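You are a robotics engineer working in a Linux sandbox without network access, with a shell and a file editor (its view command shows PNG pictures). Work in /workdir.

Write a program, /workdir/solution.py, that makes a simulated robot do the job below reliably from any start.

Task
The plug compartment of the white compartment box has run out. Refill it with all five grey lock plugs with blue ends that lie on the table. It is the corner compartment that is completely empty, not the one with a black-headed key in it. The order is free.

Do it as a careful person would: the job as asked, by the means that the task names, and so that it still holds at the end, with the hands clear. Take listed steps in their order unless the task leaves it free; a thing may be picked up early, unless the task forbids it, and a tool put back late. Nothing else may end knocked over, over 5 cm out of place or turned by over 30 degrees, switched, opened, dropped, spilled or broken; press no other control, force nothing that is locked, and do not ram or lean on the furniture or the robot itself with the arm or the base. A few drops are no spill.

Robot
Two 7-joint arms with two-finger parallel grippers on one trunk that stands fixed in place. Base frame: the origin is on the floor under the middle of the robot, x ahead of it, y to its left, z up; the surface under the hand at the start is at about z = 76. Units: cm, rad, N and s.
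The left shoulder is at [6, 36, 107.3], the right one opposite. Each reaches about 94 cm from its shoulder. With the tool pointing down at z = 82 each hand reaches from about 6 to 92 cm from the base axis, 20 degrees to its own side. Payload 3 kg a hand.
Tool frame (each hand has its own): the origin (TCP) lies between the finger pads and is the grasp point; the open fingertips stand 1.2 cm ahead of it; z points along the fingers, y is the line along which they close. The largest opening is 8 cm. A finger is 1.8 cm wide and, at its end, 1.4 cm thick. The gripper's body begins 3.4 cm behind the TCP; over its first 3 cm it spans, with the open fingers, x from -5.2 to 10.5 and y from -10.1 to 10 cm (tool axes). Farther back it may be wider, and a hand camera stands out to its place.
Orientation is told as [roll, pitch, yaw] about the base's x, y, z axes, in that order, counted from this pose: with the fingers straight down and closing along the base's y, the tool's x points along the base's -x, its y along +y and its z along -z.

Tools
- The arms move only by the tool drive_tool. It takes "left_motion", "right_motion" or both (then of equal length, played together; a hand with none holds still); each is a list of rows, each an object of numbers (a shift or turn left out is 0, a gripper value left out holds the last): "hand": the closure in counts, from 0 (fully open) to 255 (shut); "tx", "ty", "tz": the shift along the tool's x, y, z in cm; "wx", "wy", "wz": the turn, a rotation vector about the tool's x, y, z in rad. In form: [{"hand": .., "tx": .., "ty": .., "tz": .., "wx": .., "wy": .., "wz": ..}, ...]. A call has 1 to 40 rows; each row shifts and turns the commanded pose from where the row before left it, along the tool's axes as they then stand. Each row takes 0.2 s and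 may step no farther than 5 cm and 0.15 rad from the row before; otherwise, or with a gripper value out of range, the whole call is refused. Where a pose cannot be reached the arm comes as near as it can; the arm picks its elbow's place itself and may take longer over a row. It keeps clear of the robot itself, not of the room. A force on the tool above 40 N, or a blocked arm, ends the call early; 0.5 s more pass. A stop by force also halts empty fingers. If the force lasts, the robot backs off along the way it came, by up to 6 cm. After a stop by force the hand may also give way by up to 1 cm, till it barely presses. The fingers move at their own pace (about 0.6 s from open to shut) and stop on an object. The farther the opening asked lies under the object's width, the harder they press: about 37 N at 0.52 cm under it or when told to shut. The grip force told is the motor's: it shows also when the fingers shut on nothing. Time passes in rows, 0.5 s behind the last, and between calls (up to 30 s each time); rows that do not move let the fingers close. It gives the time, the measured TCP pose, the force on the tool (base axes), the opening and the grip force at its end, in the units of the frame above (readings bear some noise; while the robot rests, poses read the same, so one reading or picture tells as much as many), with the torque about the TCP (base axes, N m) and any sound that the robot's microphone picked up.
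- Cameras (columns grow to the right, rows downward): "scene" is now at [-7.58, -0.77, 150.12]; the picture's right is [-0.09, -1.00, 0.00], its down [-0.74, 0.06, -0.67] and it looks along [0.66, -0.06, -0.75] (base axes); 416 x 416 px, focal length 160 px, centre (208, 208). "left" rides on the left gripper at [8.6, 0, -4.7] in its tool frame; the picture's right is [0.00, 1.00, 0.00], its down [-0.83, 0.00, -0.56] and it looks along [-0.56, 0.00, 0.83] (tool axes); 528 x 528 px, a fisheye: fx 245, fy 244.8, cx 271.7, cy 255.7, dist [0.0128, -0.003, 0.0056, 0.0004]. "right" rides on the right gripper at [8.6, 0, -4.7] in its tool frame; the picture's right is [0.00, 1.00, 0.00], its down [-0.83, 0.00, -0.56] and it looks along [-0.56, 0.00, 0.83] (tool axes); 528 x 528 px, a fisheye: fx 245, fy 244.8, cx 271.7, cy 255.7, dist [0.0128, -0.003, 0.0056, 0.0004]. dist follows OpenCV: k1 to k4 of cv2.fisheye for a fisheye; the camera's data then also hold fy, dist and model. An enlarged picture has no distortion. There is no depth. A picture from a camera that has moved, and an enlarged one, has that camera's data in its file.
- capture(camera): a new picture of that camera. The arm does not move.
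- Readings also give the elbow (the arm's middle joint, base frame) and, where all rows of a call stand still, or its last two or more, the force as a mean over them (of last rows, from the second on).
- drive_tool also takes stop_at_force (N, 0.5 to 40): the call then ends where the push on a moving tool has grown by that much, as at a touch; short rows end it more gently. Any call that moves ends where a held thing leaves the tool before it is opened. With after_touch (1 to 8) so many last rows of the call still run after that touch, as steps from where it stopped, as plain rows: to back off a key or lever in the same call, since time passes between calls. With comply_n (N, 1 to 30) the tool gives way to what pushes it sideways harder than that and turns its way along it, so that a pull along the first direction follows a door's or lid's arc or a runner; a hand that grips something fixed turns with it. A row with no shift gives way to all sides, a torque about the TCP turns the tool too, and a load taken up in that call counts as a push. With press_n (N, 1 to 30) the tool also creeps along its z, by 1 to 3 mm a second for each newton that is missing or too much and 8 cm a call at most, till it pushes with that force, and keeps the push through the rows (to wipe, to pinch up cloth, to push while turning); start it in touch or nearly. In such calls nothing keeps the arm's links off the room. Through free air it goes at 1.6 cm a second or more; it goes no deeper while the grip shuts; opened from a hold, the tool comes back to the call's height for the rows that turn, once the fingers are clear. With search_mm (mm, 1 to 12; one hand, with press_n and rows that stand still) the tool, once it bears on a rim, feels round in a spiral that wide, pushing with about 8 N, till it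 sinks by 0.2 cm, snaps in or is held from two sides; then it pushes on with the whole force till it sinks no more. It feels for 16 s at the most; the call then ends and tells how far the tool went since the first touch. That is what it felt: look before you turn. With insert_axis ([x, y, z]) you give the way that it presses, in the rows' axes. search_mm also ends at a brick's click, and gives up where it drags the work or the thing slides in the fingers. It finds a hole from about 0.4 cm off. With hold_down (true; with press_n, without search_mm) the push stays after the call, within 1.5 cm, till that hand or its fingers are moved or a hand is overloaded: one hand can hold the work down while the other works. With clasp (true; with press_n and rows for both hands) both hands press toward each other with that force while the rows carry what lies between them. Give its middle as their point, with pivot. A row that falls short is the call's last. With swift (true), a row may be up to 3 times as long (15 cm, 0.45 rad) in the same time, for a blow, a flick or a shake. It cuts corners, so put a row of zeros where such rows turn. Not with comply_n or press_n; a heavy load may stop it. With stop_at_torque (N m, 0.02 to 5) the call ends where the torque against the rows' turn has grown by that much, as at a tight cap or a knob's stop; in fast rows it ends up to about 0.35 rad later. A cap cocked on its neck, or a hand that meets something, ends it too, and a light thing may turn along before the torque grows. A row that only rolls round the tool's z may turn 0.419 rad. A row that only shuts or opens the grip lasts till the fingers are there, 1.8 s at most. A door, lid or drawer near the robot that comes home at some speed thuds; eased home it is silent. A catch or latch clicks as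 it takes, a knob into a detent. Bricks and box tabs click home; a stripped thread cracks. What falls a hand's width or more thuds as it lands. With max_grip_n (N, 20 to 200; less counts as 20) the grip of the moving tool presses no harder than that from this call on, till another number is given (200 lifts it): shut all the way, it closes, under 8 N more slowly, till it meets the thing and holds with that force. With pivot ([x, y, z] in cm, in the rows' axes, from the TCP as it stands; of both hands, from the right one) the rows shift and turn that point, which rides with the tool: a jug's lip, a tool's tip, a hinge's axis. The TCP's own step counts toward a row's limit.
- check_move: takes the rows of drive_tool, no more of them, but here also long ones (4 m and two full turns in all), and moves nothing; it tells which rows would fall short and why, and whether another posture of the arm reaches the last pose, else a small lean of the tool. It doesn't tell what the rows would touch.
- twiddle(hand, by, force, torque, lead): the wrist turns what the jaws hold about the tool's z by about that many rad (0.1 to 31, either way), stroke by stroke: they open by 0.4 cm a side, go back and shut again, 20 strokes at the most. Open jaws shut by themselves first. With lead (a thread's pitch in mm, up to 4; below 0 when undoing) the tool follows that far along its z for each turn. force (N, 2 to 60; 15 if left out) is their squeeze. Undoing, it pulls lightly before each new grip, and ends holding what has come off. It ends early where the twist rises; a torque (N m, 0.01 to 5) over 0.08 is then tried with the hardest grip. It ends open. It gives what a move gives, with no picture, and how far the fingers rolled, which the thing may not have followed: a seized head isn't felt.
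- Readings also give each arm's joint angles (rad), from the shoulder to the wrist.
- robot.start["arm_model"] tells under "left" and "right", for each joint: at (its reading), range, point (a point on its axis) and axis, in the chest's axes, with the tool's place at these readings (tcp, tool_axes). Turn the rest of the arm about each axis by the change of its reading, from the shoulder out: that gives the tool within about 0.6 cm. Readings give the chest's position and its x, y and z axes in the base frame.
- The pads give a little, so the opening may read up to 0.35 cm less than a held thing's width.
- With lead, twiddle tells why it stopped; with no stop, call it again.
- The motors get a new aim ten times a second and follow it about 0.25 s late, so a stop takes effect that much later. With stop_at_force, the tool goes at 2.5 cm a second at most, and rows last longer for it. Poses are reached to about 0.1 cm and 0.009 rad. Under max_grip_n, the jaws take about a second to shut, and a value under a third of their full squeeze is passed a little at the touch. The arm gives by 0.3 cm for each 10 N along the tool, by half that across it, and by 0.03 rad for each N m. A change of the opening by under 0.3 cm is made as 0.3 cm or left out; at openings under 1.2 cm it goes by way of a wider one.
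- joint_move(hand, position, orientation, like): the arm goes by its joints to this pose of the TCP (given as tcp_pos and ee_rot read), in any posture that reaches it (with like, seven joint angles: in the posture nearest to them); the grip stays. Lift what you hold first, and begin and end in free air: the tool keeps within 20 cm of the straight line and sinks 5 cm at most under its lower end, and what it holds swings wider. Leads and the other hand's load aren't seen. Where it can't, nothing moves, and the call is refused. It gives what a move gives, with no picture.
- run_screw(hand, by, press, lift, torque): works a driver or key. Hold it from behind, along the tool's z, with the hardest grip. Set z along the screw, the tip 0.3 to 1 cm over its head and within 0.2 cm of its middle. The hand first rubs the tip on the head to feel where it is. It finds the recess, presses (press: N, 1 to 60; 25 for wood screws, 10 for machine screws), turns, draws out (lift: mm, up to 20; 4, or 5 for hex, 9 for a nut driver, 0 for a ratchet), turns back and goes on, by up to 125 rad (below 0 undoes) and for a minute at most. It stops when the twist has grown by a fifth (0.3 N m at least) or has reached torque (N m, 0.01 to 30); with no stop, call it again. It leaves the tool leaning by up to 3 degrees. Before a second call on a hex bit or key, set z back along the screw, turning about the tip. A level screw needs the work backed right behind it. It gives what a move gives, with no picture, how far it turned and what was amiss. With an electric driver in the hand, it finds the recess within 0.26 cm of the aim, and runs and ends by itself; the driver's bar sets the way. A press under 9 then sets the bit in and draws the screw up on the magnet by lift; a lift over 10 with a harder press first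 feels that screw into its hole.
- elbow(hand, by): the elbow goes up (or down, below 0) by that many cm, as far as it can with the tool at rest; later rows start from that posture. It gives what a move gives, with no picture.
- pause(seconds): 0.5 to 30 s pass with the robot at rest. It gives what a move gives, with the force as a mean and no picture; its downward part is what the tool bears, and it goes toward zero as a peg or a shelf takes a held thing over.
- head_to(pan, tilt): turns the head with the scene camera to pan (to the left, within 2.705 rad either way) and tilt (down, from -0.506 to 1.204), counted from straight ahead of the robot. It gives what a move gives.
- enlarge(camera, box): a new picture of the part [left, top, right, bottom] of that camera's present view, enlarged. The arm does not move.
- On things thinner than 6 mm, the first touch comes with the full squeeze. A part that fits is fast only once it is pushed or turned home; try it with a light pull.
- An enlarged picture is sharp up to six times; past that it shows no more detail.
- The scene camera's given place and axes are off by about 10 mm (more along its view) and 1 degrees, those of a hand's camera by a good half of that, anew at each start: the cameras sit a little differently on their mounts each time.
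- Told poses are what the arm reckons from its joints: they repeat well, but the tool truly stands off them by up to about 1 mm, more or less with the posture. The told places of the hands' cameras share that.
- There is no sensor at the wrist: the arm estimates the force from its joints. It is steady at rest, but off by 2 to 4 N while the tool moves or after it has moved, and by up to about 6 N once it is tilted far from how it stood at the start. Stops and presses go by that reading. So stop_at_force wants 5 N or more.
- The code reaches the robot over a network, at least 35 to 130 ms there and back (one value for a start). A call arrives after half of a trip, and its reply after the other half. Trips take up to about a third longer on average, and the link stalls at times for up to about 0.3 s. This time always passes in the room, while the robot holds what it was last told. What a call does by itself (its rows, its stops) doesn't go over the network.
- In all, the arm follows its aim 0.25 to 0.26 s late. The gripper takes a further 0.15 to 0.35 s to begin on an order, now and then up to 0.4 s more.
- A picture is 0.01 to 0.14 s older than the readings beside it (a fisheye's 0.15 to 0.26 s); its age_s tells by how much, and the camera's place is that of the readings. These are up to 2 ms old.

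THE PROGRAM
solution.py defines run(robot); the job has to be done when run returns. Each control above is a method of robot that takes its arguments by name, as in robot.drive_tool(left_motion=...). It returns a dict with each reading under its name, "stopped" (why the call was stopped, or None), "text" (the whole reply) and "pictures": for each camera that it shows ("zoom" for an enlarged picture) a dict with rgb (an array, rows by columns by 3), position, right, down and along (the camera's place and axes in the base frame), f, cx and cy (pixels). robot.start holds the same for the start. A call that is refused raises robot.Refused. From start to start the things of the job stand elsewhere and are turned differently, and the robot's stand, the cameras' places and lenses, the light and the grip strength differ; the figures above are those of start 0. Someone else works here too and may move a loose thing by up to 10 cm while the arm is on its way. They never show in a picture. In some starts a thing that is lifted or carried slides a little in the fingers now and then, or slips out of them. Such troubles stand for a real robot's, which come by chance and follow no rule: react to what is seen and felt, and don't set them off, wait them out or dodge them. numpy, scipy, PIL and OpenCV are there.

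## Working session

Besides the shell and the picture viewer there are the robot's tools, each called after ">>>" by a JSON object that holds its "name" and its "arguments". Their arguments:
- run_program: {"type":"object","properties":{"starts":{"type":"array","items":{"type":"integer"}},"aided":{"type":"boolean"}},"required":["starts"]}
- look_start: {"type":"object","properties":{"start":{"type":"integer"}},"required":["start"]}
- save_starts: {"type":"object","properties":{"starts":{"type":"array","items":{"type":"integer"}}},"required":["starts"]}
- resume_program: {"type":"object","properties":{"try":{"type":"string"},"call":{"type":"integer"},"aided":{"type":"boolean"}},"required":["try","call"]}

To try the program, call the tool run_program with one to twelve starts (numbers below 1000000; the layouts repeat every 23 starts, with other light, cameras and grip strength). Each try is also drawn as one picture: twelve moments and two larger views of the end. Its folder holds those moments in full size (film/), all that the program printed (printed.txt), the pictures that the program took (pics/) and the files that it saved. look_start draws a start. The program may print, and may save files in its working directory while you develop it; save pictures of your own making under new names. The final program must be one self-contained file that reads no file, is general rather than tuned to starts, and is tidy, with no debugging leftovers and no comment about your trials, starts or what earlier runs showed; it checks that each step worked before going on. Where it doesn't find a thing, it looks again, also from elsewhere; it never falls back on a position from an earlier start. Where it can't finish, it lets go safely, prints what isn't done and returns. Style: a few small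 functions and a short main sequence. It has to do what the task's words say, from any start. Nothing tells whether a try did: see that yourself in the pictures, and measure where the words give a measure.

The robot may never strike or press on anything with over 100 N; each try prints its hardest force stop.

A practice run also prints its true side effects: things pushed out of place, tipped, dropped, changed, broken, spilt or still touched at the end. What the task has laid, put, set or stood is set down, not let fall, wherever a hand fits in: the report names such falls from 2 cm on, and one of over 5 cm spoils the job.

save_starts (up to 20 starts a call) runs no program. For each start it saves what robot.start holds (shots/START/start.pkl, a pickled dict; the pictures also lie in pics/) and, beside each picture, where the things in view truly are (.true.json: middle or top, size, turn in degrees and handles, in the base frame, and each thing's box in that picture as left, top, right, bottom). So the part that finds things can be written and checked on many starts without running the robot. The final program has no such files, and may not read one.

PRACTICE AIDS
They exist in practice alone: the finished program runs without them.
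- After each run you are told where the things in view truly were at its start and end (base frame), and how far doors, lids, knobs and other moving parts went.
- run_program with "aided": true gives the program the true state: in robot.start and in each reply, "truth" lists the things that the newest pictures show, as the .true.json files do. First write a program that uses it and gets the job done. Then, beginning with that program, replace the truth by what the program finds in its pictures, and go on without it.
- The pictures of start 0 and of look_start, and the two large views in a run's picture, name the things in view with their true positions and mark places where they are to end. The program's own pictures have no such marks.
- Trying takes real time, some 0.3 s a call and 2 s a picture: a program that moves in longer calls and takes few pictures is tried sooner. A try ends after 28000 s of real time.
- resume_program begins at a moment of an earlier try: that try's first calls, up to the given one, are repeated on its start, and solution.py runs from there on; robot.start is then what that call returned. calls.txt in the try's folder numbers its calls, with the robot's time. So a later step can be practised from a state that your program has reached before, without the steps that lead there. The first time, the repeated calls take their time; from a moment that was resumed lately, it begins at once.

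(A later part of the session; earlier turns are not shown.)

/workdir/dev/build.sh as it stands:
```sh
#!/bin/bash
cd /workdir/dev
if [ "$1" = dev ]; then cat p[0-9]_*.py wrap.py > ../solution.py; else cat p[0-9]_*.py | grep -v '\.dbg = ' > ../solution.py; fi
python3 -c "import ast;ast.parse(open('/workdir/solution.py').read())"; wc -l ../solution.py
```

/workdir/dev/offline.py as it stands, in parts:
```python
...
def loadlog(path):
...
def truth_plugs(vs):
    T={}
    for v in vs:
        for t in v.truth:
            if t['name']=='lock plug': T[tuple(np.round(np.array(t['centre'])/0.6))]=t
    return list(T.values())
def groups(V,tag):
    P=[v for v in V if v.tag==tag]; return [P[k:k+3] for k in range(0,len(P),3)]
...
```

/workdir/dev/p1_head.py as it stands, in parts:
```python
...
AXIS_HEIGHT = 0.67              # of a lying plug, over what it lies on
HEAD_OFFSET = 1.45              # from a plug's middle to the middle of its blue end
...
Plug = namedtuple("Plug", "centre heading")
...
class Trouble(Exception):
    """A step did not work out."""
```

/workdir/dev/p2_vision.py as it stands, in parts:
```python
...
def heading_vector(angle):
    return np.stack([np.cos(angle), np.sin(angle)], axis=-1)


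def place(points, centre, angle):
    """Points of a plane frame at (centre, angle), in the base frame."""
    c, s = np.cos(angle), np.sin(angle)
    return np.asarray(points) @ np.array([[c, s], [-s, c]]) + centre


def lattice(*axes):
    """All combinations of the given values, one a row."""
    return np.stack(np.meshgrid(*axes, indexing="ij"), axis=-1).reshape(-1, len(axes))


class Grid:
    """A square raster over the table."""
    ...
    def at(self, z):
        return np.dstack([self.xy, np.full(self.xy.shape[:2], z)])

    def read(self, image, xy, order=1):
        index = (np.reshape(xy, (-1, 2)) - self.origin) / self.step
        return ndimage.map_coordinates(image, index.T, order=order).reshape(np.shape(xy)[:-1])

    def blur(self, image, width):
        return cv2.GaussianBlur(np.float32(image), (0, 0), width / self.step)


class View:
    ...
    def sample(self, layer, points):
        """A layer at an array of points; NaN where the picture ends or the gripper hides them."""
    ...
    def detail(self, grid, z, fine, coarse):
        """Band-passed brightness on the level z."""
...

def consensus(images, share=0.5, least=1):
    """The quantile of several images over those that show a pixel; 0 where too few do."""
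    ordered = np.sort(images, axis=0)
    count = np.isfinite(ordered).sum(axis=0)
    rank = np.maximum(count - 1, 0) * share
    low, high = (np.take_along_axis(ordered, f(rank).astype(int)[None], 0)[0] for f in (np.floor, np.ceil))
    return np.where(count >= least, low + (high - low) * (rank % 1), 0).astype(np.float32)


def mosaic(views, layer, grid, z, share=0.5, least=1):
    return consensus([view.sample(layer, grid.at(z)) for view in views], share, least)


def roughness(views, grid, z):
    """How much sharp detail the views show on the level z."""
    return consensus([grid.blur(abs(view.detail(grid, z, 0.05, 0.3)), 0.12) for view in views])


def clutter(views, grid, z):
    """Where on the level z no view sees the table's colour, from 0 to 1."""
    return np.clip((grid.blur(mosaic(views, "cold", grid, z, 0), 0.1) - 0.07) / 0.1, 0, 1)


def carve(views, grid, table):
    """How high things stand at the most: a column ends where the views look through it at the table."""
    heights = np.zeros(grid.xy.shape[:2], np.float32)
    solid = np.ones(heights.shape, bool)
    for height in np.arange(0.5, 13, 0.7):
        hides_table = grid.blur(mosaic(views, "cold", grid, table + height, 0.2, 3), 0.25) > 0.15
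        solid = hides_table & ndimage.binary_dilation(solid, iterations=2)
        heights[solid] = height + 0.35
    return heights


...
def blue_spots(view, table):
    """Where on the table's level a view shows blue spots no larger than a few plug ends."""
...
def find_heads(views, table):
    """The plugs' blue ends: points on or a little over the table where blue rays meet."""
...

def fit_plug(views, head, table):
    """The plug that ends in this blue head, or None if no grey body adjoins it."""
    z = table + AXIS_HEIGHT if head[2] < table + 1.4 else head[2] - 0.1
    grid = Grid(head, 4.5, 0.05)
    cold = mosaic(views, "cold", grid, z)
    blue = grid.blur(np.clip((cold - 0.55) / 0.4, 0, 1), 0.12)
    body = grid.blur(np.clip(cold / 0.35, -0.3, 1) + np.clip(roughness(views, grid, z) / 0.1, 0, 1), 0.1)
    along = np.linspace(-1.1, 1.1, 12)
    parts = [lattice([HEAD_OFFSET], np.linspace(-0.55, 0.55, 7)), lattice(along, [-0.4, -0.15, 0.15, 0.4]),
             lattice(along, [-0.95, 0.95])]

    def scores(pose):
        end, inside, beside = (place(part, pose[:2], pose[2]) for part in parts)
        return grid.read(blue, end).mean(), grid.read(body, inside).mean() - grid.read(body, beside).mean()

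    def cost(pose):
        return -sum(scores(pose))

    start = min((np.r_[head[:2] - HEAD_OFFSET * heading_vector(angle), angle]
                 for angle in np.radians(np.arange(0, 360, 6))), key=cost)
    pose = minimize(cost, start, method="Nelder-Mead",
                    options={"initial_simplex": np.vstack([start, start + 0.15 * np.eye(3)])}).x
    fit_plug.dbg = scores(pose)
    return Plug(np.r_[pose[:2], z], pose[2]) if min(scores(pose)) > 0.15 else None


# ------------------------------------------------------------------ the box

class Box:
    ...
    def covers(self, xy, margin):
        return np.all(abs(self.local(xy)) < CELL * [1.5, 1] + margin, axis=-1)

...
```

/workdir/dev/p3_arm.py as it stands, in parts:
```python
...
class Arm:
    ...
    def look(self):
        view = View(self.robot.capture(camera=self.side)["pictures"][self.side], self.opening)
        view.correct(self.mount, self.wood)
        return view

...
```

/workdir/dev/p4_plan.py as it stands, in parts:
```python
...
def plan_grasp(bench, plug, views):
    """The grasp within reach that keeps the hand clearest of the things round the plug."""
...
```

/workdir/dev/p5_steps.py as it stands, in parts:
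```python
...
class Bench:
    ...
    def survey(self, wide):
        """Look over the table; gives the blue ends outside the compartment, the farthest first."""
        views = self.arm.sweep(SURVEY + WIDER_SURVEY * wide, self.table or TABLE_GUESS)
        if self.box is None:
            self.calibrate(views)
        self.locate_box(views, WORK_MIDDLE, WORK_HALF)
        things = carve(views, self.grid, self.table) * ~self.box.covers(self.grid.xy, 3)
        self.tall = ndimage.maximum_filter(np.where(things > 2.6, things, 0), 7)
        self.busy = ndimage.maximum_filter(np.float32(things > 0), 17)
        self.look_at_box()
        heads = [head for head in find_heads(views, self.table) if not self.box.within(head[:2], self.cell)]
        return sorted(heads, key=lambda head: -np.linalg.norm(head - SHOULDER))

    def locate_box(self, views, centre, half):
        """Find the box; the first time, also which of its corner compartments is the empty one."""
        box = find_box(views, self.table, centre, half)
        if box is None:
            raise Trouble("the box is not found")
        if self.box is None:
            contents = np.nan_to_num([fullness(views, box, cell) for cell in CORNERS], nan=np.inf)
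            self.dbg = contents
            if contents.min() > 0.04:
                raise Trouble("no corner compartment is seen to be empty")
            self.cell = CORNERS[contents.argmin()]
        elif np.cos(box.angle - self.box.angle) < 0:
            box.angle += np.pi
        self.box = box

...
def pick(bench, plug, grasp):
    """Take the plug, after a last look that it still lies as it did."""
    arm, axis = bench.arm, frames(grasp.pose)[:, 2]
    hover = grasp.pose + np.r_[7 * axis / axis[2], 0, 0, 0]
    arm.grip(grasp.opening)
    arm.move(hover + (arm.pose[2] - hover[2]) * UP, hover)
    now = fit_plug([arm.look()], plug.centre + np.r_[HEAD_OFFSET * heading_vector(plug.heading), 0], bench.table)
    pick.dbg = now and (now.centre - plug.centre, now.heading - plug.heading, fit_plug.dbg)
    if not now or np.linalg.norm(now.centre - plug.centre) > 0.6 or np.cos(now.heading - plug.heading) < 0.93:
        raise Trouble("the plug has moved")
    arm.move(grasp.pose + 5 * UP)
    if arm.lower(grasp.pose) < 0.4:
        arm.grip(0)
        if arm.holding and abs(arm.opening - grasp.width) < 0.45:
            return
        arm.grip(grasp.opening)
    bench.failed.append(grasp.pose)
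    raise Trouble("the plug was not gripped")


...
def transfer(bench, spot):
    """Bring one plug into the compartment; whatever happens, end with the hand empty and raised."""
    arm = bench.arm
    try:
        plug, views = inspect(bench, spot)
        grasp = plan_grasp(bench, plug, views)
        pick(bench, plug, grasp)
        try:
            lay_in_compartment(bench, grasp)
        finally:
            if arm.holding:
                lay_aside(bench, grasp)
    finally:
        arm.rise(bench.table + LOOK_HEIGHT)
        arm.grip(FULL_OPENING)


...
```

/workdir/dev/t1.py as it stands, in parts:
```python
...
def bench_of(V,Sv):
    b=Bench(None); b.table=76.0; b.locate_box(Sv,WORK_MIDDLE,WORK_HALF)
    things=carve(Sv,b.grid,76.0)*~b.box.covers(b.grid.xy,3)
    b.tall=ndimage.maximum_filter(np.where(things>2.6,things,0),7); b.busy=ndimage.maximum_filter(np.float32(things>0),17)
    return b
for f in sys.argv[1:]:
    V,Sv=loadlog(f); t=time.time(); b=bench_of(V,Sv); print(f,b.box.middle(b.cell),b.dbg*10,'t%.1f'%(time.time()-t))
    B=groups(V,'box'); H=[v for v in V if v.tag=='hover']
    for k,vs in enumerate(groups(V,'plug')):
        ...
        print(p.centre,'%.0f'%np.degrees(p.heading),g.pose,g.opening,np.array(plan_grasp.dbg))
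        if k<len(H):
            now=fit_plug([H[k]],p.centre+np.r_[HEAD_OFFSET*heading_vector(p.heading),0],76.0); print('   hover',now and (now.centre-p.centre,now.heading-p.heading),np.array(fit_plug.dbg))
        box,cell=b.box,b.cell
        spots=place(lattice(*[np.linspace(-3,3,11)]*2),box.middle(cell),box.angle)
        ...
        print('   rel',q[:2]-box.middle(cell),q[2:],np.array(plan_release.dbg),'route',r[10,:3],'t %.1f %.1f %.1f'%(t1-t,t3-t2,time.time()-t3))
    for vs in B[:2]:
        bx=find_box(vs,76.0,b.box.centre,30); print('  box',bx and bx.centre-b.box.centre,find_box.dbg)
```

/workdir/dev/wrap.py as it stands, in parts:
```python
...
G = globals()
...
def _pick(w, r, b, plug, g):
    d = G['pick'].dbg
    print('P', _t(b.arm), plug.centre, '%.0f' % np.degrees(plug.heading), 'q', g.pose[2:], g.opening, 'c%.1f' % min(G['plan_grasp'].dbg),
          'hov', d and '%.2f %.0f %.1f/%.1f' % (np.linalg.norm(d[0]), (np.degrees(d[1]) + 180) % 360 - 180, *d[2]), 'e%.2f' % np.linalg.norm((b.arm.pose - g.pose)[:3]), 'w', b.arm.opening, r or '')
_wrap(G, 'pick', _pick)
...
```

```bash
cd /workdir/dev; cat > m5.py <<'E'
from offline import *
V,Sv=loadlog('../runs/007_start22/log.pkl')
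vs=groups(V,'plug')[0]
def n(a,lo,hi): return np.clip((np.nan_to_num(a)-lo)/(hi-lo)*255,0,255).astype(np.uint8)[::-1,::-1]
g=Grid(np.array([93.3,29]),6,0.035)
for v in vs: print(v.eye, blue_spots(v,76.0))
print(find_heads(vs,76.0))
def col(v):
    L=v.sample('light',g.at(76.67));C=v.sample('cold',g.at(76.67))
    return np.vstack([n(L,-2,0.7),n(C,0,1.3)])
cv2.imwrite('/tmp/m2.png',np.hstack([col(v) for v in vs]))
E
python3 m5.py
```

```text
[94.21 29.96 98.94] [[84.38 21.28 76.67]
 [89.85  4.49 76.67]
 [94.54 28.31 76.67]]
[86.19 37.69 96.48] [[84.49 21.15 76.67]
 [89.82  5.18 76.67]
 [94.92 28.08 76.67]]
[78.63 29.32 94.43] [[84.72 21.2  76.67]
 [89.99  4.5  76.67]
 [95.12 28.17 76.67]]
[array([84.56, 21.45, 77.1 ]), array([94.57, 28.32, 77.3 ]), array([89.92,  4.49, 76.5 ])]
```

View /tmp/m2.png

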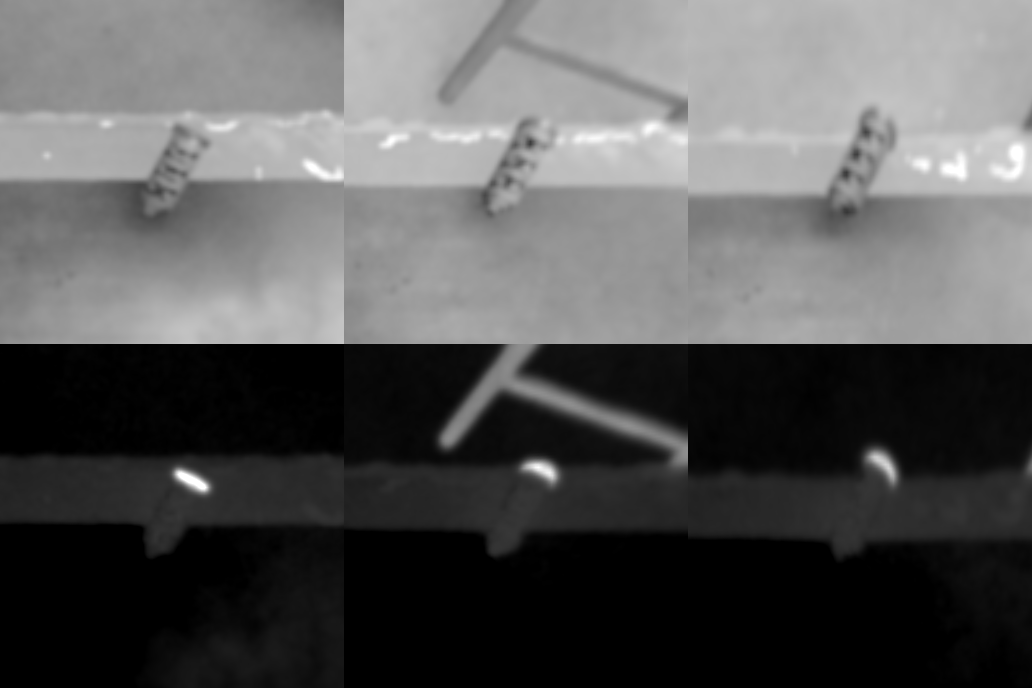

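```bash
cd /workdir/dev; cat > t2.py <<'E'
from offline import *
import sys
data=[]
for f in ['../runs/007_start8/log.pkl','../runs/007_start22/log.pkl','../runs/007_start5/log.pkl']:
    V,Sv=loadlog(f)
    for vs in groups(V,'plug'):
        mid=np.mean([v.rd['left_tcp_pos'] for v in vs],axis=0); T=truth_plugs(vs)
        for h in find_heads(vs,76.0):
            t=min(T,key=lambda t:np.linalg.norm(t['centre']-h))
            if np.linalg.norm(t['centre']-h)<2.2 and np.linalg.norm(h[:2]-mid[:2])<10 and t['centre'][2]<76.85: data.append((vs,h,t))
print(len(data))
along=np.linspace(-1.1,1.1,12)
parts=[lattice([HEAD_OFFSET],np.linspace(-0.55,0.55,7)),lattice(along,[-0.4,-0.15,0.15,0.4]),lattice(along,[-0.95,0.95])]
def maps(vs,h):
    z=76.67; g=Grid(h,4.5,0.05); m={}
    m['cold']=np.clip(mosaic(vs,'cold',g,z)/0.35,-0.3,1)
    m['cold0']=np.clip(mosaic(vs,'cold',g,z,0)/0.35,-0.3,1)
    R=[g.blur(abs(v.detail(g,z,0.05,0.3)),0.15) for v in vs]
    m['R']=np.clip(consensus(R)/0.1,0,1); m['R0']=np.clip(consensus(R,0)/0.1,0,1); m['R2']=np.clip(consensus(R,0)/0.2,0,1)
    m['dark']=np.clip(-consensus([v.detail(g,z,0.15,1.2) for v in vs])/0.3,-1,1)
    m['b']=np.clip((mosaic(vs,'cold',g,z)-0.55)/0.4,0,1)
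    m['b3']=np.clip((mosaic(vs,'cold',g,z+0.35)-0.55)/0.4,0,1)
    m['b3h']=np.clip((mosaic(vs,'cold',g,z+0.35,0.75)-0.55)/0.4,0,1)
    return g,m
M=[maps(vs,h) for vs,h,t in data]
for bl,body in [('b',['cold','R']),('b3',['cold','R']),('b3',['cold0','R0']),('b3h',['cold0','R0']),('b3',['cold0','R0','dark']),('b3',['cold0','R2','dark']),('b3',['cold','R2','dark'])]:
    out=[]
    for (vs,h,t),(g,m) in zip(data,M):
        blue=g.blur(m[bl],0.12); B=g.blur(sum(m[k] for k in body),0.1)
        def sc(p):
            e,i,b=(place(x,p[:2],p[2]) for x in parts); return g.read(blue,e).mean(),g.read(B,i).mean()-g.read(B,b).mean()
        P=[np.r_[h[:2]-HEAD_OFFSET*heading_vector(a),a] for a in np.radians(np.arange(0,360,6))]
        s=np.array([sum(sc(p)) for p in P]); d=h[:2]-t['centre'][:2]; a0=np.radians(t['yaw']); a0+=np.pi*(d@heading_vector(a0)<0)
        good=np.cos(np.array(P)[:,2]-a0)>0.87
        st=P[s.argmax()]; p=minimize(lambda p:-sum(sc(p)),st,method='Nelder-Mead',options={'initial_simplex':np.vstack([st,st+0.15*np.eye(3)])}).x
        e=place(p[:2]-t['centre'][:2],0,-a0)
        out.append((s[good].max()-s[~good].max(),*e,(np.degrees(p[2]-a0)+180)%360-180,*sc(p)))
    o=np.array(out); print(bl,body,'margin',np.sort(o[:,0])[:4],'mean',o[:,1:4].mean(0),'max',abs(o[:,1:4]).max(0),'minsc',o[:,4:].min(0))
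E
python3 t2.py
```

```text
18
b ['cold', 'R'] margin [-0.24  0.48  0.71  0.78] mean [ 0.15 -0.08  6.49] max [  2.42   1.44 119.55] minsc [0.31 0.47]
b3 ['cold', 'R'] margin [-0.07  0.48  0.73  0.78] mean [ 0.12 -0.07  6.98] max [  2.36   1.33 124.19] minsc [0.41 0.49]
b3 ['cold0', 'R0'] margin [0.22 0.81 0.89 1.17] mean [ 0.    0.02 -0.36] max [0.19 0.24 6.65] minsc [0.63 0.53]
b3h ['cold0', 'R0'] margin [0.32 0.74 0.85 1.17] mean [-0.01  0.02 -0.36] max [0.07 0.18 4.41] minsc [0.82 0.52]
b3 ['cold0', 'R0', 'dark'] margin [-0.13  0.54  0.62  0.63] mean [  0.15   0.13 -10.05] max [  2.62   0.96 153.63] minsc [0.62 0.54]
b3 ['cold0', 'R2', 'dark'] margin [-0.08  0.39  0.54  0.65] mean [  0.16   0.13 -10.21] max [  2.64   0.94 155.03] minsc [0.63 0.53]
b3 ['cold', 'R2', 'dark'] margin [-0.18  0.34  0.46  0.64] mean [  0.15   0.14 -10.02] max [  2.55   0.91 148.39] minsc [0.63 0.45]
```

```bash
cd /workdir/dev; python3 - <<'E'
s=open('p2_vision.py').read()
a=s.index('def roughness'); b=s.index('def clutter')
s=s[:a]+'''def roughness(views, grid, z):
    """How much sharp detail all the views show on the level z."""
    return consensus([grid.blur(abs(view.detail(grid, z, 0.05, 0.3)), 0.15) for view in views], 0)


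'''+s[b:]
a=s.index('def fit_plug'); b=s.index('# ------------------------------------------------------------------ the box')
s=s[:a]+'''def plug_scorer(views, near):
    """A function of (x, y, heading) that tells how well a blue end and a grey body show there."""
    grid, z = Grid(near, 4.5, 0.05), near[2]
    blue = grid.blur(np.clip((mosaic(views, "cold", grid, z + 0.35, 0.75) - 0.55) / 0.4, 0, 1), 0.12)
    body = grid.blur(np.clip(mosaic(views, "cold", grid, z, 0) / 0.35, -0.3, 1)
                     + np.clip(roughness(views, grid, z) / 0.1, 0, 1), 0.1)
    along = np.linspace(-1.1, 1.1, 12)
    parts = [lattice([HEAD_OFFSET], np.linspace(-0.55, 0.55, 7)), lattice(along, [-0.4, -0.15, 0.15, 0.4]),
             lattice(along, [-0.95, 0.95])]

    def scores(pose):
        end, inside, beside = (place(part, pose[:2], pose[2]) for part in parts)
        return grid.read(blue, end).mean(), grid.read(body, inside).mean() - grid.read(body, beside).mean()

    return scores


def fit_plug(views, head, table):
    """The plug that ends in this blue head, or None if no grey body adjoins it."""
    z = table + AXIS_HEIGHT if head[2] < table + 1.6 else head[2] - 0.3
    scores = plug_scorer(views, np.r_[head[:2], z])
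    start = max((np.r_[head[:2] - HEAD_OFFSET * heading_vector(angle), angle]
                 for angle in np.radians(np.arange(0, 360, 6))), key=lambda pose: sum(scores(pose)))
    pose = minimize(lambda pose: -sum(scores(pose)), start, method="Nelder-Mead",
                    options={"initial_simplex": np.vstack([start, start + 0.15 * np.eye(3)])}).x
    fit_plug.dbg = scores(pose)
    return Plug(np.r_[pose[:2], z], pose[2]) if min(scores(pose)) > 0.15 else None


def plug_is_there(view, plug):
    """Whether a single view still shows the plug's body where it was found."""
    plug_is_there.dbg = plug_scorer([view], plug.centre)(np.r_[plug.centre[:2], plug.heading])
    return plug_scorer([view], plug.centre)(np.r_[plug.centre[:2], plug.heading])[1] > 0.15


'''+s[b:]
open('p2_vision.py','w').write(s)
s=open('p5_steps.py').read()
a=s.index('    now = fit_plug([arm.look()]'); b=s.index('        raise Trouble("the plug has moved")')
s=s[:a]+'    if not plug_is_there(arm.look(), plug):\n'+s[b:]
open('p5_steps.py','w').write(s)
s=open('wrap.py').read()
s=s.replace("d = G['pick'].dbg","d = G['plug_is_there'].dbg")
s=s.replace("""'hov', d and '%.2f %.0f %.1f/%.1f' % (np.linalg.norm(d[0]), (np.degrees(d[1]) + 180) % 360 - 180, *d[2]),""","""'hov%.1f/%.1f' % d,""")
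open('wrap.py','w').write(s)
s=open('t1.py').read()
a=s.index("            now=fit_plug"); b=s.index("        box,cell=b.box")
s=s[:a]+"            sc=plug_scorer([H[k]],p.centre); print('   hover',np.array([sc(np.r_[p.centre[:2]+d*heading_vector(p.heading+np.pi/2),p.heading])[1] for d in (0,-0.6,0.6,2.5)]))\n        continue\n"+s[b:]
open('t3.py','w').write(s)
E
python3 t3.py ../runs/007_start{8,22,5}/log.pkl; ./build.sh dev
```

```text
../runs/007_start8/log.pkl [81.42  9.83] [0.69 0.91 0.19 0.81] t1.8
[59.55 17.41 76.67] 342 [59.55 17.41 77.35 -3.46 -0.    0.  ] 2.7 [0.02 0.32 0.26 0.27 0.61 0.63 1.04 1.13 1.87 1.02]
   hover [0.96 0.35 0.32 0.01]
[51.85 29.96 76.67] 52 [51.72 29.64 77.35 -1.98  0.   -0.  ] 2.7 [0.46 0.69 0.41 1.26 0.74 1.48 0.84 1.14 1.44 0.92]
   hover [1.32 0.18 0.44 0.4 ]
[58.45 12.09 76.67] 338 [58.45 12.09 77.35 -3.52 -0.    0.  ] 2.7 [0.02 0.32 0.27 0.28 0.63 0.63 0.79 1.05 1.09 1.09]
   hover [ 1.3   0.41  0.06 -0.  ]
[51.49  3.33 76.67] 112 [51.49  3.33 77.35 -1.19  0.    0.  ] 2.7 [0.03 0.33 0.28 0.27 0.63 0.62 0.61 0.91 0.92 0.91]
   hover [1.5  0.36 0.11 0.03]
[89.17 21.54 76.67] 201 [89.17 21.54 77.63 -2.52  0.28 -0.38] 2.7 [0.96 1.07 0.89 2.1  1.71 3.6  3.28 2.46 4.03 2.96]
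   hover [1.12 0.35 0.18 0.16]
  box [0.12 0.  ] 0.670150101184845
  box [0.15 0.  ] 0.6855024695396423
../runs/007_start22/log.pkl [81.47  9.89] [0.73 1.01 0.13 0.92] t1.7
Plug(centre=array([93.46, 29.13, 76.67]), heading=np.float64(5.700060065974817)) the hand cannot get at this plug
[55.32 -7.02 76.67] 284 [55.32 -7.02 77.35 -1.32  0.    0.  ] 2.7 [0.02 0.32 0.39 0.27 1.   0.61 0.99 1.06 2.   0.9 ]
   hover [ 1.3   0.2   0.11 -0.41]
[45.61 20.17 76.67] 281 [45.61 20.17 77.35 -1.37  0.    0.  ] 2.7 [0.02 0.32 0.28 0.27 0.63 0.61 0.61 0.91 0.91 0.91]
   hover [1.49 0.13 0.29 0.  ]
[83.12 21.74 76.67] 343 [83.12 21.74 77.6  -3.44 -0.    0.  ] 2.7 [0.16 0.46 0.4  0.42 0.77 0.76 0.63 0.93 0.96 0.92]
   hover [1.1  0.15 0.16 0.02]
Plug(centre=array([90.12,  3.27, 76.67]), heading=np.float64(1.7122752387377254)) the hand cannot get at this plug
  box [0.11 0.02] 0.6917877197265625
  box [0.11 0.01] 0.6758829951286316
../runs/007_start5/log.pkl [81.52  9.96] [0.77 1.1  0.14 0.99] t1.6
[92.16 35.25 76.67] 76 [91.81 35.27 77.61 -3.21 -0.03 -0.42] 4.7 [ inf  inf  inf  inf  inf 3.92 3.43 3.71 4.   3.11]
   hover [ 0.96  0.    0.31 -0.07]
[54.24 21.67 76.67] 161 [54.24 21.67 77.35 -3.48 -0.    0.  ] 2.7 [0.02 0.32 0.26 0.27 0.61 0.63 0.61 0.91 0.91 0.92]
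   hover [ 0.7   0.29  0.44 -0.03]
[59.35  9.56 76.67] 341 [59.35  9.56 77.35 -3.48 -0.    0.  ] 2.7 [0.02 0.32 0.26 0.27 0.61 0.82 0.74 1.04 1.03 1.13]
   hover [0.7  0.51 0.34 0.01]
[56.98 -7.5  76.67] 126 [56.98 -7.5  77.51 -1.2  -0.2  -0.08] 2.7 [0.53 0.83 0.96 0.49 1.28 0.76 0.6  0.9  0.9  0.91]
   hover [ 1.42  0.43  0.06 -0.03]
[62.48 -5.62 76.67] 328 [62.48 -5.62 77.6  -3.69 -0.    0.  ] 2.7 [0.15 0.45 0.37 0.71 0.61 0.78 1.01 1.03 1.03 1.56]
   hover [ 1.02  0.42  0.2  -0.05]
  box [ 0.09 -0.01] 0.6558746099472046
  box [0.06 0.01] 0.6259613633155823
857 ../solution.py
```

```bash
cd /workdir/dev; python3 - <<'E'
s=open('p2_vision.py').read()
s=s.replace('''def consensus(images, share=0.5, least=1):
    """The quantile of several images over those that show a pixel; 0 where too few do."""''','''def consensus(images, share=0.5, least=1, unseen=0):
    """The quantile of several images over those that show a pixel; unseen where too few do."""''')
s=s.replace("(rank % 1), 0).astype","(rank % 1), unseen).astype")
s=s.replace('''def mosaic(views, layer, grid, z, share=0.5, least=1):
    return consensus([view.sample(layer, grid.at(z)) for view in views], share, least)''','''def coldness(views, grid, z, share, least=1, unseen=0):
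    """How much bluer than the table the views show the level z."""
    return consensus([view.sample("cold", grid.at(z)) for view in views], share, least, unseen)''')
s=s.replace('mosaic(views, "cold", grid,','coldness(views, grid,')
s=s.replace("def carve(views, grid, table):","def carve(views, grid, table, least=3, unseen=0):")
s=s.replace("table + height, 0.2, 3)","table + height, 0.2, least, unseen)")
s=s.replace("plug.heading])[1] > 0.15","plug.heading])[1] > 0.3")
open('p2_vision.py','w').write(s)
s=open('p5_steps.py').read()
s=s.replace('''        things = carve(views, self.grid, self.table) * ~self.box.covers(self.grid.xy, 3)
        self.tall = ndimage.maximum_filter(np.where(things > 2.6, things, 0), 7)
        self.busy = ndimage.maximum_filter(np.float32(things > 0), 17)
''','''        self.map_things(carve(views, self.grid, self.table) * ~self.box.covers(self.grid.xy, 3))
''')
s=s.replace('''    def locate_box(''','''    def map_things(self, things):
        self.things = things
        self.tall = ndimage.maximum_filter(np.where(things > 2.6, things, 0), 7)
        self.busy = ndimage.maximum_filter(things, 17)

    def refine(self, plug, views):
        """Lower the map of things by close views of a plug, and take the plug out of it."""
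        elsewhere = np.linalg.norm(self.grid.xy - plug.centre[:2], axis=2) > 2.5
        self.map_things(np.minimum(self.things, carve(views, self.grid, self.table, 2, 1)) * elsewhere)

    def locate_box(''')
s=s.replace('''        grasp = plan_grasp(bench, plug, views)
''','''        bench.refine(plug, views)
        grasp = plan_grasp(bench, plug, views)
''')
open('p5_steps.py','w').write(s)
s=open('t3.py').read()
s=s.replace("""    b.tall=ndimage.maximum_filter(np.where(things>2.6,things,0),7); b.busy=ndimage.maximum_filter(np.float32(things>0),17)""","    b.map_things(things); b.t0=things")
s=s.replace("        t=time.time()\n        try: g=","        b.refine(p,vs); t=time.time()\n        try: g=")
s=s.replace("    for vs in B[:2]:","    IM.append(np.vstack([cv2.resize(cv2.applyColorMap(np.clip(H/14*255,0,255).astype(np.uint8)[::-1,::-1],cv2.COLORMAP_TURBO),None,fx=1.4,fy=1.4,interpolation=0) for H in (b.t0,b.things)])); cv2.imwrite('/tmp/m2.png',np.hstack(IM))\n    for vs in B[:0]:")
s=s.replace("import sys\n","import sys\nIM=[]\n").replace("if k<len(H):","continue\n        if 0:")
open('t3.py','w').write(s)
E
python3 t3.py ../runs/007_start{8,22,5}/log.pkl; ./build.sh dev
```

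```text
../runs/007_start8/log.pkl [81.42  9.83] [0.69 0.91 0.19 0.81] t2.1
[59.55 17.41 76.67] 342 [59.55 17.41 77.35 -3.46 -0.    0.  ] 2.7 [0.02 0.32 0.26 0.27 0.61 0.63 1.04 1.13 1.87 1.02]
[51.85 29.96 76.67] 52 [51.72 29.64 77.35 -1.98  0.   -0.  ] 2.7 [0.46 0.69 0.41 1.26 0.74 1.48 0.84 1.14 1.44 0.92]
[58.45 12.09 76.67] 338 [58.45 12.09 77.35 -3.52 -0.    0.  ] 2.7 [0.02 0.32 0.27 0.28 0.63 0.63 0.79 1.05 1.09 1.09]
[51.49  3.33 76.67] 112 [51.49  3.33 77.35 -1.19  0.    0.  ] 2.7 [0.03 0.33 0.28 0.27 0.63 0.62 0.61 0.91 0.92 0.91]
[89.17 21.54 76.67] 201 [89.17 21.54 77.63 -2.52  0.28 -0.38] 2.7 [0.96 1.07 0.89 2.1  1.71 3.6  3.28 2.46 4.03 2.96]
../runs/007_start22/log.pkl [81.47  9.89] [0.73 1.01 0.13 0.92] t2.1
[93.46 29.13 76.67] 327 [93.46 29.13 77.65 -3.72 -0.37 -0.57] 2.7 [4.18 4.62 4.83 4.65 5.18  inf  inf  inf  inf  inf]
[55.32 -7.02 76.67] 284 [55.32 -7.02 77.35 -1.32  0.    0.  ] 2.7 [0.02 0.32 0.39 0.27 1.   0.61 0.99 1.06 2.   0.9 ]
[45.61 20.17 76.67] 281 [45.61 20.17 77.35 -1.37  0.    0.  ] 2.7 [0.02 0.32 0.28 0.27 0.63 0.61 0.61 0.91 0.91 0.91]
[83.12 21.74 76.67] 343 [83.12 21.74 77.6  -3.44 -0.    0.  ] 2.7 [0.16 0.46 0.4  0.42 0.77 0.76 0.63 0.93 0.96 0.92]
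Plug(centre=array([90.12,  3.27, 76.67]), heading=np.float64(1.7122752387377254)) the hand cannot get at this plug
../runs/007_start5/log.pkl [81.52  9.96] [0.77 1.1  0.14 0.99] t2.2
[92.16 35.25 76.67] 76 [91.81 35.27 77.61 -3.21 -0.03 -0.42] 4.7 [ inf  inf  inf  inf  inf 3.92 3.43 3.71 4.   3.11]
[54.24 21.67 76.67] 161 [54.24 21.67 77.35 -3.48 -0.    0.  ] 2.7 [0.02 0.32 0.26 0.27 0.61 0.63 0.61 0.91 0.91 0.92]
[59.35  9.56 76.67] 341 [59.35  9.56 77.35 -3.48 -0.    0.  ] 2.7 [0.02 0.32 0.26 0.27 0.61 0.82 0.74 1.04 1.03 1.13]
[56.98 -7.5  76.67] 126 [56.98 -7.5  77.51 -1.2  -0.2  -0.08] 2.7 [0.53 0.83 0.9  0.49 1.19 0.76 0.6  0.9  0.9  0.91]
[62.48 -5.62 76.67] 328 [62.48 -5.62 77.6  -3.69 -0.    0.  ] 2.7 [0.15 0.45 0.37 0.71 0.61 0.78 1.01 1.03 1.03 1.56]
867 ../solution.py
```

View /tmp/m2.png

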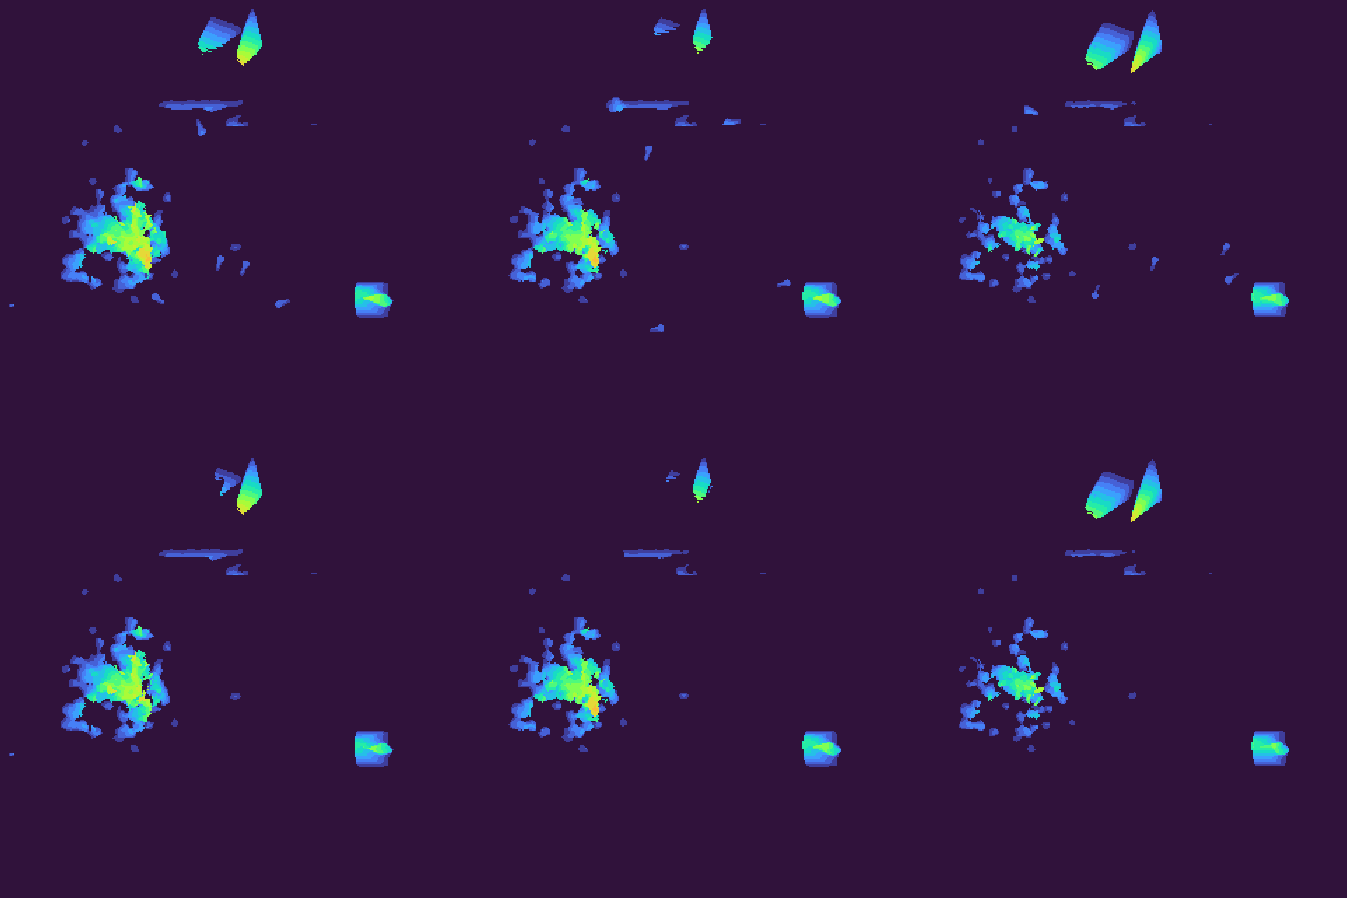

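```bash
cd /workdir/dev; python3 - <<'E'
s=open('p2_vision.py').read()
s=s.replace('''def consensus(images, share=0.5, least=1, unseen=0):
    """The quantile of several images over those that show a pixel; unseen where too few do."""''','''def consensus(images, share=0.5, least=1):
    """The quantile of several images over those that show a pixel; 0 where too few do."""''')
s=s.replace("(rank % 1), unseen).astype","(rank % 1), 0).astype")
s=s.replace("share, least=1, unseen=0):","share, least=1):").replace("share, least, unseen)","share, least)")
s=s.replace("def carve(views, grid, table, least=3, unseen=0):","def carve(views, grid, table):")
s=s.replace("table + height, 0.2, least, unseen)","table + height, 0.2, 3)")
open('p2_vision.py','w').write(s)
s=open('p5_steps.py').read()
a=s.index('    def refine('); b=s.index('    def locate_box(')
s=s[:a]+s[b:]
s=s.replace('''        bench.refine(plug, views)
''','''        bench.map_things(bench.things * (np.linalg.norm(bench.grid.xy - plug.centre[:2], axis=2) > 2.5))
''')
open('p5_steps.py','w').write(s)
E
./build.sh dev
```

```text
862 ../solution.py
```

>>> {"name": "run_program", "arguments": {"starts": [23,24]}}

```text
start 23: the program ran to its end; ended at 2275 s after 1052 calls; force stops 0; side effects: none; picture: runs/008_start23/film.png
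truly, at the start (base frame, cm): lock plug middle [86.4, 17.7, 76.7], turned -106.0 degrees; full plug compartment top [81.5, 4.8, 76.3], turned 91.0 degrees; lock plug middle [77.0, 17.7, 76.7], turned 87.0 degrees; lock plug middle [53.2, 2.8, 76.7], turned 148.0 degrees; lock plug middle [47.2, -8.0, 76.7], turned -100.0 degrees; lock plug middle [60.7, 18.3, 76.7], turned 121.0 degrees; compartment box middle [77.1, -4.3, 78.4], turned 91.0 degrees; second key middle [56.7, 29.3, 77.3], turned to 52.3 degrees (shut -150.0, open 150.0); second key middle [51.8, 30.4, 76.4], turned to 5.3 degrees (shut -150.0, open 150.0); key ring middle [57.7, 31.5, 77.6], turned to 30.6 degrees (shut -150.0, open 150.0); key pair middle [60.4, 29.3, 78.2], turned -49.0 degrees; second key middle [55.9, 32.8, 77.2], turned to -37.2 degrees (shut -150.0, open 150.0); key ring middle [53.0, 32.5, 76.4], turned to 30.3 degrees (shut -150.0, open 150.0); key pair middle [57.7, 26.1, 76.3], turned -62.0 degrees; second key middle [55.4, 31.4, 76.3], turned to -49.4 degrees (shut -150.0, open 150.0); key middle [56.9, 23.3, 76.3], turned 117.0 degrees
truly, at the end (base frame, cm): lock plug middle [44.1, 11.3, 76.7], turned 150.0 degrees; lock plug middle [80.8, 6.7, 78.1], turned 90.0 degrees; key middle [56.9, 23.3, 76.3], turned 117.0 degrees; key middle [63.2, 7.5, 76.3], turned -102.0 degrees; key pair middle [57.7, 26.1, 76.3], turned -62.0 degrees; key middle [61.0, 24.5, 77.0], turned 156.0 degrees; second key middle [56.7, 29.3, 77.3], turned to 52.3 degrees (shut -150.0, open 150.0); second key middle [51.8, 30.4, 76.4], turned to 5.3 degrees (shut -150.0, open 150.0); key ring middle [55.9, 29.3, 76.3], turned to 6.9 degrees (shut -150.0, open 150.0); key pair middle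 [59.8, 28.0, 76.4], turned 121.0 degrees; second key middle [64.0, 23.8, 76.3], turned to -2.8 degrees (shut -150.0, open 150.0); key pair middle [60.4, 29.3, 78.2], turned -49.0 degrees; second key middle [64.5, 25.4, 77.5], turned to 39.9 degrees (shut -150.0, open 150.0); second key middle [55.4, 31.4, 76.3], turned to -49.4 degrees (shut -150.0, open 150.0); key ring middle [57.7, 31.5, 77.6], turned to 30.6 degrees (shut -150.0, open 150.0); key ring middle [63.4, 27.4, 77.6], turned to -6.4 degrees (shut -150.0, open 150.0)
truly, parts that move: second key turns from -150 (shut) to 150 (open) degrees: 52.3 at the start, 52.3 to 52.3 on the way, 52.3 at the end; second key turns from -150 (shut) to 150 (open) degrees: 5.3 at the start, 5.3 to 5.3 on the way, 5.3 at the end; key ring turns from -150 (shut) to 150 (open) degrees: 30.6 at the start, 30.6 to 30.6 on the way, 30.6 at the end; second key turns from -150 (shut) to 150 (open) degrees: -37.2 at the start, -37.2 to -37.2 on the way, -37.2 at the end; key ring turns from -150 (shut) to 150 (open) degrees: 30.3 at the start, 30.3 to 30.3 on the way, 30.3 at the end; second key turns from -150 (shut) to 150 (open) degrees: -49.4 at the start, -49.4 to -49.4 on the way, -49.4 at the end; key ring turns from -150 (shut) to 150 (open) degrees: -37.9 at the start, -40.8 to 30.6 on the way, 6.9 at the end; second key turns from -150 (shut) to 150 (open) degrees: -3.5 at the start, -3.5 to -3.5 on the way, -3.5 at the end
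7 -1.81  0.   -0.  ] 2.7 c0.0 hov0.9/1.2 e0.10 w 1.15 
  rim low 0.25743556
  rim low 0.18869583
  rim low 0.18027554
  D [-1.17 -1.23] [78.57 -0.79 -0.17 -0.02] c1.7 d0.9 rim0.40 left0.52 True
S 1405 tab 76.02 full [0.73 0.91 0.16 0.86] cell [81.55  4.98] heads [54.   9.2 76.6] [53.6 16.6 76.7] [44.8  8.4 76.7]
P 1429 [52.79  9.83 76.69] 333 q [77.37 -3.61 -0.    0.  ] 2.7 c0.0 hov0.8/0.9 e0.07 w 1.15 
  D [2.39 0.65] [78.93 -3.4   0.03 -0.3 ] c1.6 d1.3 rim0.78 left-0.06 True
P 1487 [52.8  17.86 76.69] 304 q [77.37 -0.97  0.    0.  ] 2.7 c0.0 hov0.3/1.1 e0.07 w 1.15 
  rim low 0.28443095
  D [-0.65  1.78] [77.93 -1.57 -0.14 -0.  ] c2.3 d0.3 rim0.55 left1.04 True
P 1566 [44.74  9.82 76.69] 268 q [77.37 -1.6   0.   -0.  ] 2.7 c0.0 hov0.7/1.3 e0.09 w 1.15 
  rim low 0.2960204
  rim low 0.25035852
  rim low 0.24789324
  rim low 0.11763419
  D [-36.62   4.82] [77.27 -1.57  0.    0.  ] c-0.7 d-0.1 rim0.12 left0.28 True
Will try again: the way into the compartment is blocked
S 1738 tab 76.02 full [0.73 0.91 0.16 0.86] cell [81.54  5.01] heads [44.9  8.5 76.7]
P 1765 [44.8   9.87 76.69] 269 q [77.37 -1.6   0.   -0.  ] 2.7 c0.0 hov0.6/1.2 e0.15 w 1.15 
  rim low 0.25588253
  rim low 0.25089133
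  rim low 0.26953125
  rim low 0.084194414
  D [-36.61   4.81] [77.27 -1.57  0.    0.  ] c-0.7 d-0.1 rim0.08 left0.61 True
Will try again: the way into the compartment is blocked
S 1940 tab 76.02 full [0.73 0.91 0.16 0.86] cell [81.53  5.01] heads [44.8  8.5 76.7]
P 1966 [44.69  9.89 76.69] 270 q [77.37 -1.58  0.   -0.  ] 2.7 c0.0 hov0.6/1.2 e0.04 w 1.15 
  rim low 0.2789069
  rim low 0.20023659
  rim low 0.2190685
  rim low 0.17894094
  D [-36.66   4.8 ] [77.27 -1.57  0.    0.  ] c-0.7 d-0.1 rim0.18 left0.58 True
Will try again: the way into the compartment is blocked
S 2142 tab 76.02 full [0.73 0.91 0.16 0.86] cell [81.5   4.99] heads [44.9  8.3 76.8]
P 2169 [44.76  9.76 76.69] 268 q [77.37 -1.6   0.   -0.  ] 2.7 c0.0 hov0.6/1.2 e0.08 w 1.15 
  rim low 0.20902437
  rim low 0.24876678
  rim low 0.32491162
  rim low 0.043274306
  !follow 2271 [44.82  9.83 83.17 -1.57  0.    0.  ] [ 3.73  3.72 -0.    1.46  0.   -0.  ] stopped in row 5 (left hand): the held thing left the tool; the commanded pose is now the measured one 0.0 [-1.312, -0.92, 1.871, 2.354, 1.236, 0.932, -0.424]
Will try again: the hand did not arrive: stopped in row 5 (left hand): the held thing left the tool; the commanded pose is now the measured one
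4 of 5 plugs are laid in the compartment; 1 seen outside it.

start 24: the program ran to its end; ended at 630 s after 346 calls; force stops 0; side effects: none; picture: runs/008_start24/film.png
truly, at the start (base frame, cm): lock plug middle [91.4, 24.1, 76.7], turned -179.0 degrees; full plug compartment top [86.5, 4.8, 76.3], turned 91.0 degrees; lock plug middle [63.5, 6.8, 76.7], turned 62.0 degrees; lock plug middle [56.6, 25.3, 76.7], turned 15.0 degrees; lock plug middle [65.1, -9.2, 76.7], turned -27.0 degrees; lock plug middle [53.3, -5.9, 76.7], turned -133.0 degrees; second key middle [56.8, 30.4, 76.4], turned to 5.3 degrees (shut -150.0, open 150.0); key ring middle [58.0, 32.5, 76.4], turned to 30.3 degrees (shut -150.0, open 150.0); second key middle [60.9, 32.8, 77.2], turned to -37.2 degrees (shut -150.0, open 150.0); second key middle [61.7, 29.3, 77.3], turned to 52.3 degrees (shut -150.0, open 150.0); second key middle [38.9, 44.3, 76.4], turned to 20.0 degrees (shut -150.0, open 150.0); key pair middle [60.7, 34.6, 76.5], turned 28.0 degrees; second key middle [60.4, 31.4, 76.3], turned to -49.4 degrees (shut -150.0, open 150.0); key ring middle [62.7, 31.5, 77.6], turned to 30.6 degrees (shut -150.0, open 150.0); key pair middle [65.4, 29.3, 78.2], turned -49.0 degrees; key pair middle [62.7, 26.1, 76.3], turned -62.0 degrees
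truly, at the end (base frame, cm): lock plug middle [91.4, 24.1, 76.7], turned -179.0 degrees; full plug compartment top [86.5, 4.8, 76.3], turned 91.0 degrees; lock plug middle [63.5, 6.8, 76.7], turned 62.0 degrees; lock plug middle [56.6, 25.3, 76.7], turned 15.0 degrees; lock plug middle [65.1, -9.2, 76.7], turned -27.0 degrees; lock plug middle [53.3, -5.9, 76.7], turned -133.0 degrees; key middle [61.9, 23.4, 76.3], turned 117.0 degrees; key middle [68.2, 7.5, 76.3], turned -102.0 degrees; key pair middle [62.7, 26.1, 76.3], turned -62.0 degrees; key middle [66.0, 24.5, 77.0], turned 156.0 degrees; second key middle [61.7, 29.3, 77.3], turned to 52.3 degrees (shut -150.0, open 150.0); second key middle [56.8, 30.4, 76.4], turned to 5.3 degrees (shut -150.0, open 150.0); key pair middle [64.8, 28.0, 76.4], turned 121.0 degrees; second key middle [69.0, 23.8, 76.3], turned to -2.8 degrees (shut -150.0, open 150.0); key pair middle [65.4, 29.3, 78.2], turned -49.0 degrees; second key middle [69.5, 25.4, 77.5], turned to 39.9 degrees (shut -150.0, open 150.0)
truly, parts that move: second key turns from -150 (shut) to 150 (open) degrees: 5.3 at the start, 5.3 to 5.3 on the way, 5.3 at the end; key ring turns from -150 (shut) to 150 (open) degrees: 30.3 at the start, 30.3 to 30.3 on the way, 30.3 at the end; second key turns from -150 (shut) to 150 (open) degrees: -37.2 at the start, -37.2 to -37.2 on the way, -37.2 at the end; second key turns from -150 (shut) to 150 (open) degrees: 52.3 at the start, 52.3 to 52.3 on the way, 52.3 at the end; second key turns from -150 (shut) to 150 (open) degrees: 20 at the start, 20 to 20 on the way, 20 at the end; second key turns from -150 (shut) to 150 (open) degrees: -49.4 at the start, -49.4 to -49.4 on the way, -49.4 at the end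; key ring turns from -150 (shut) to 150 (open) degrees: 30.6 at the start, 30.6 to 30.6 on the way, 30.6 at the end; second key turns from -150 (shut) to 150 (open) degrees: -3.5 at the start, -3.5 to 51.1 on the way, 3.8 at the end
Looking again: the box is not found
Looking again: the box is not found
Looking again: the box is not found
Looking again: the box is not found
Looking again: the box is not found
Looking again: the box is not found
0 of 5 plugs are laid in the compartment; 0 seen outside it.
```

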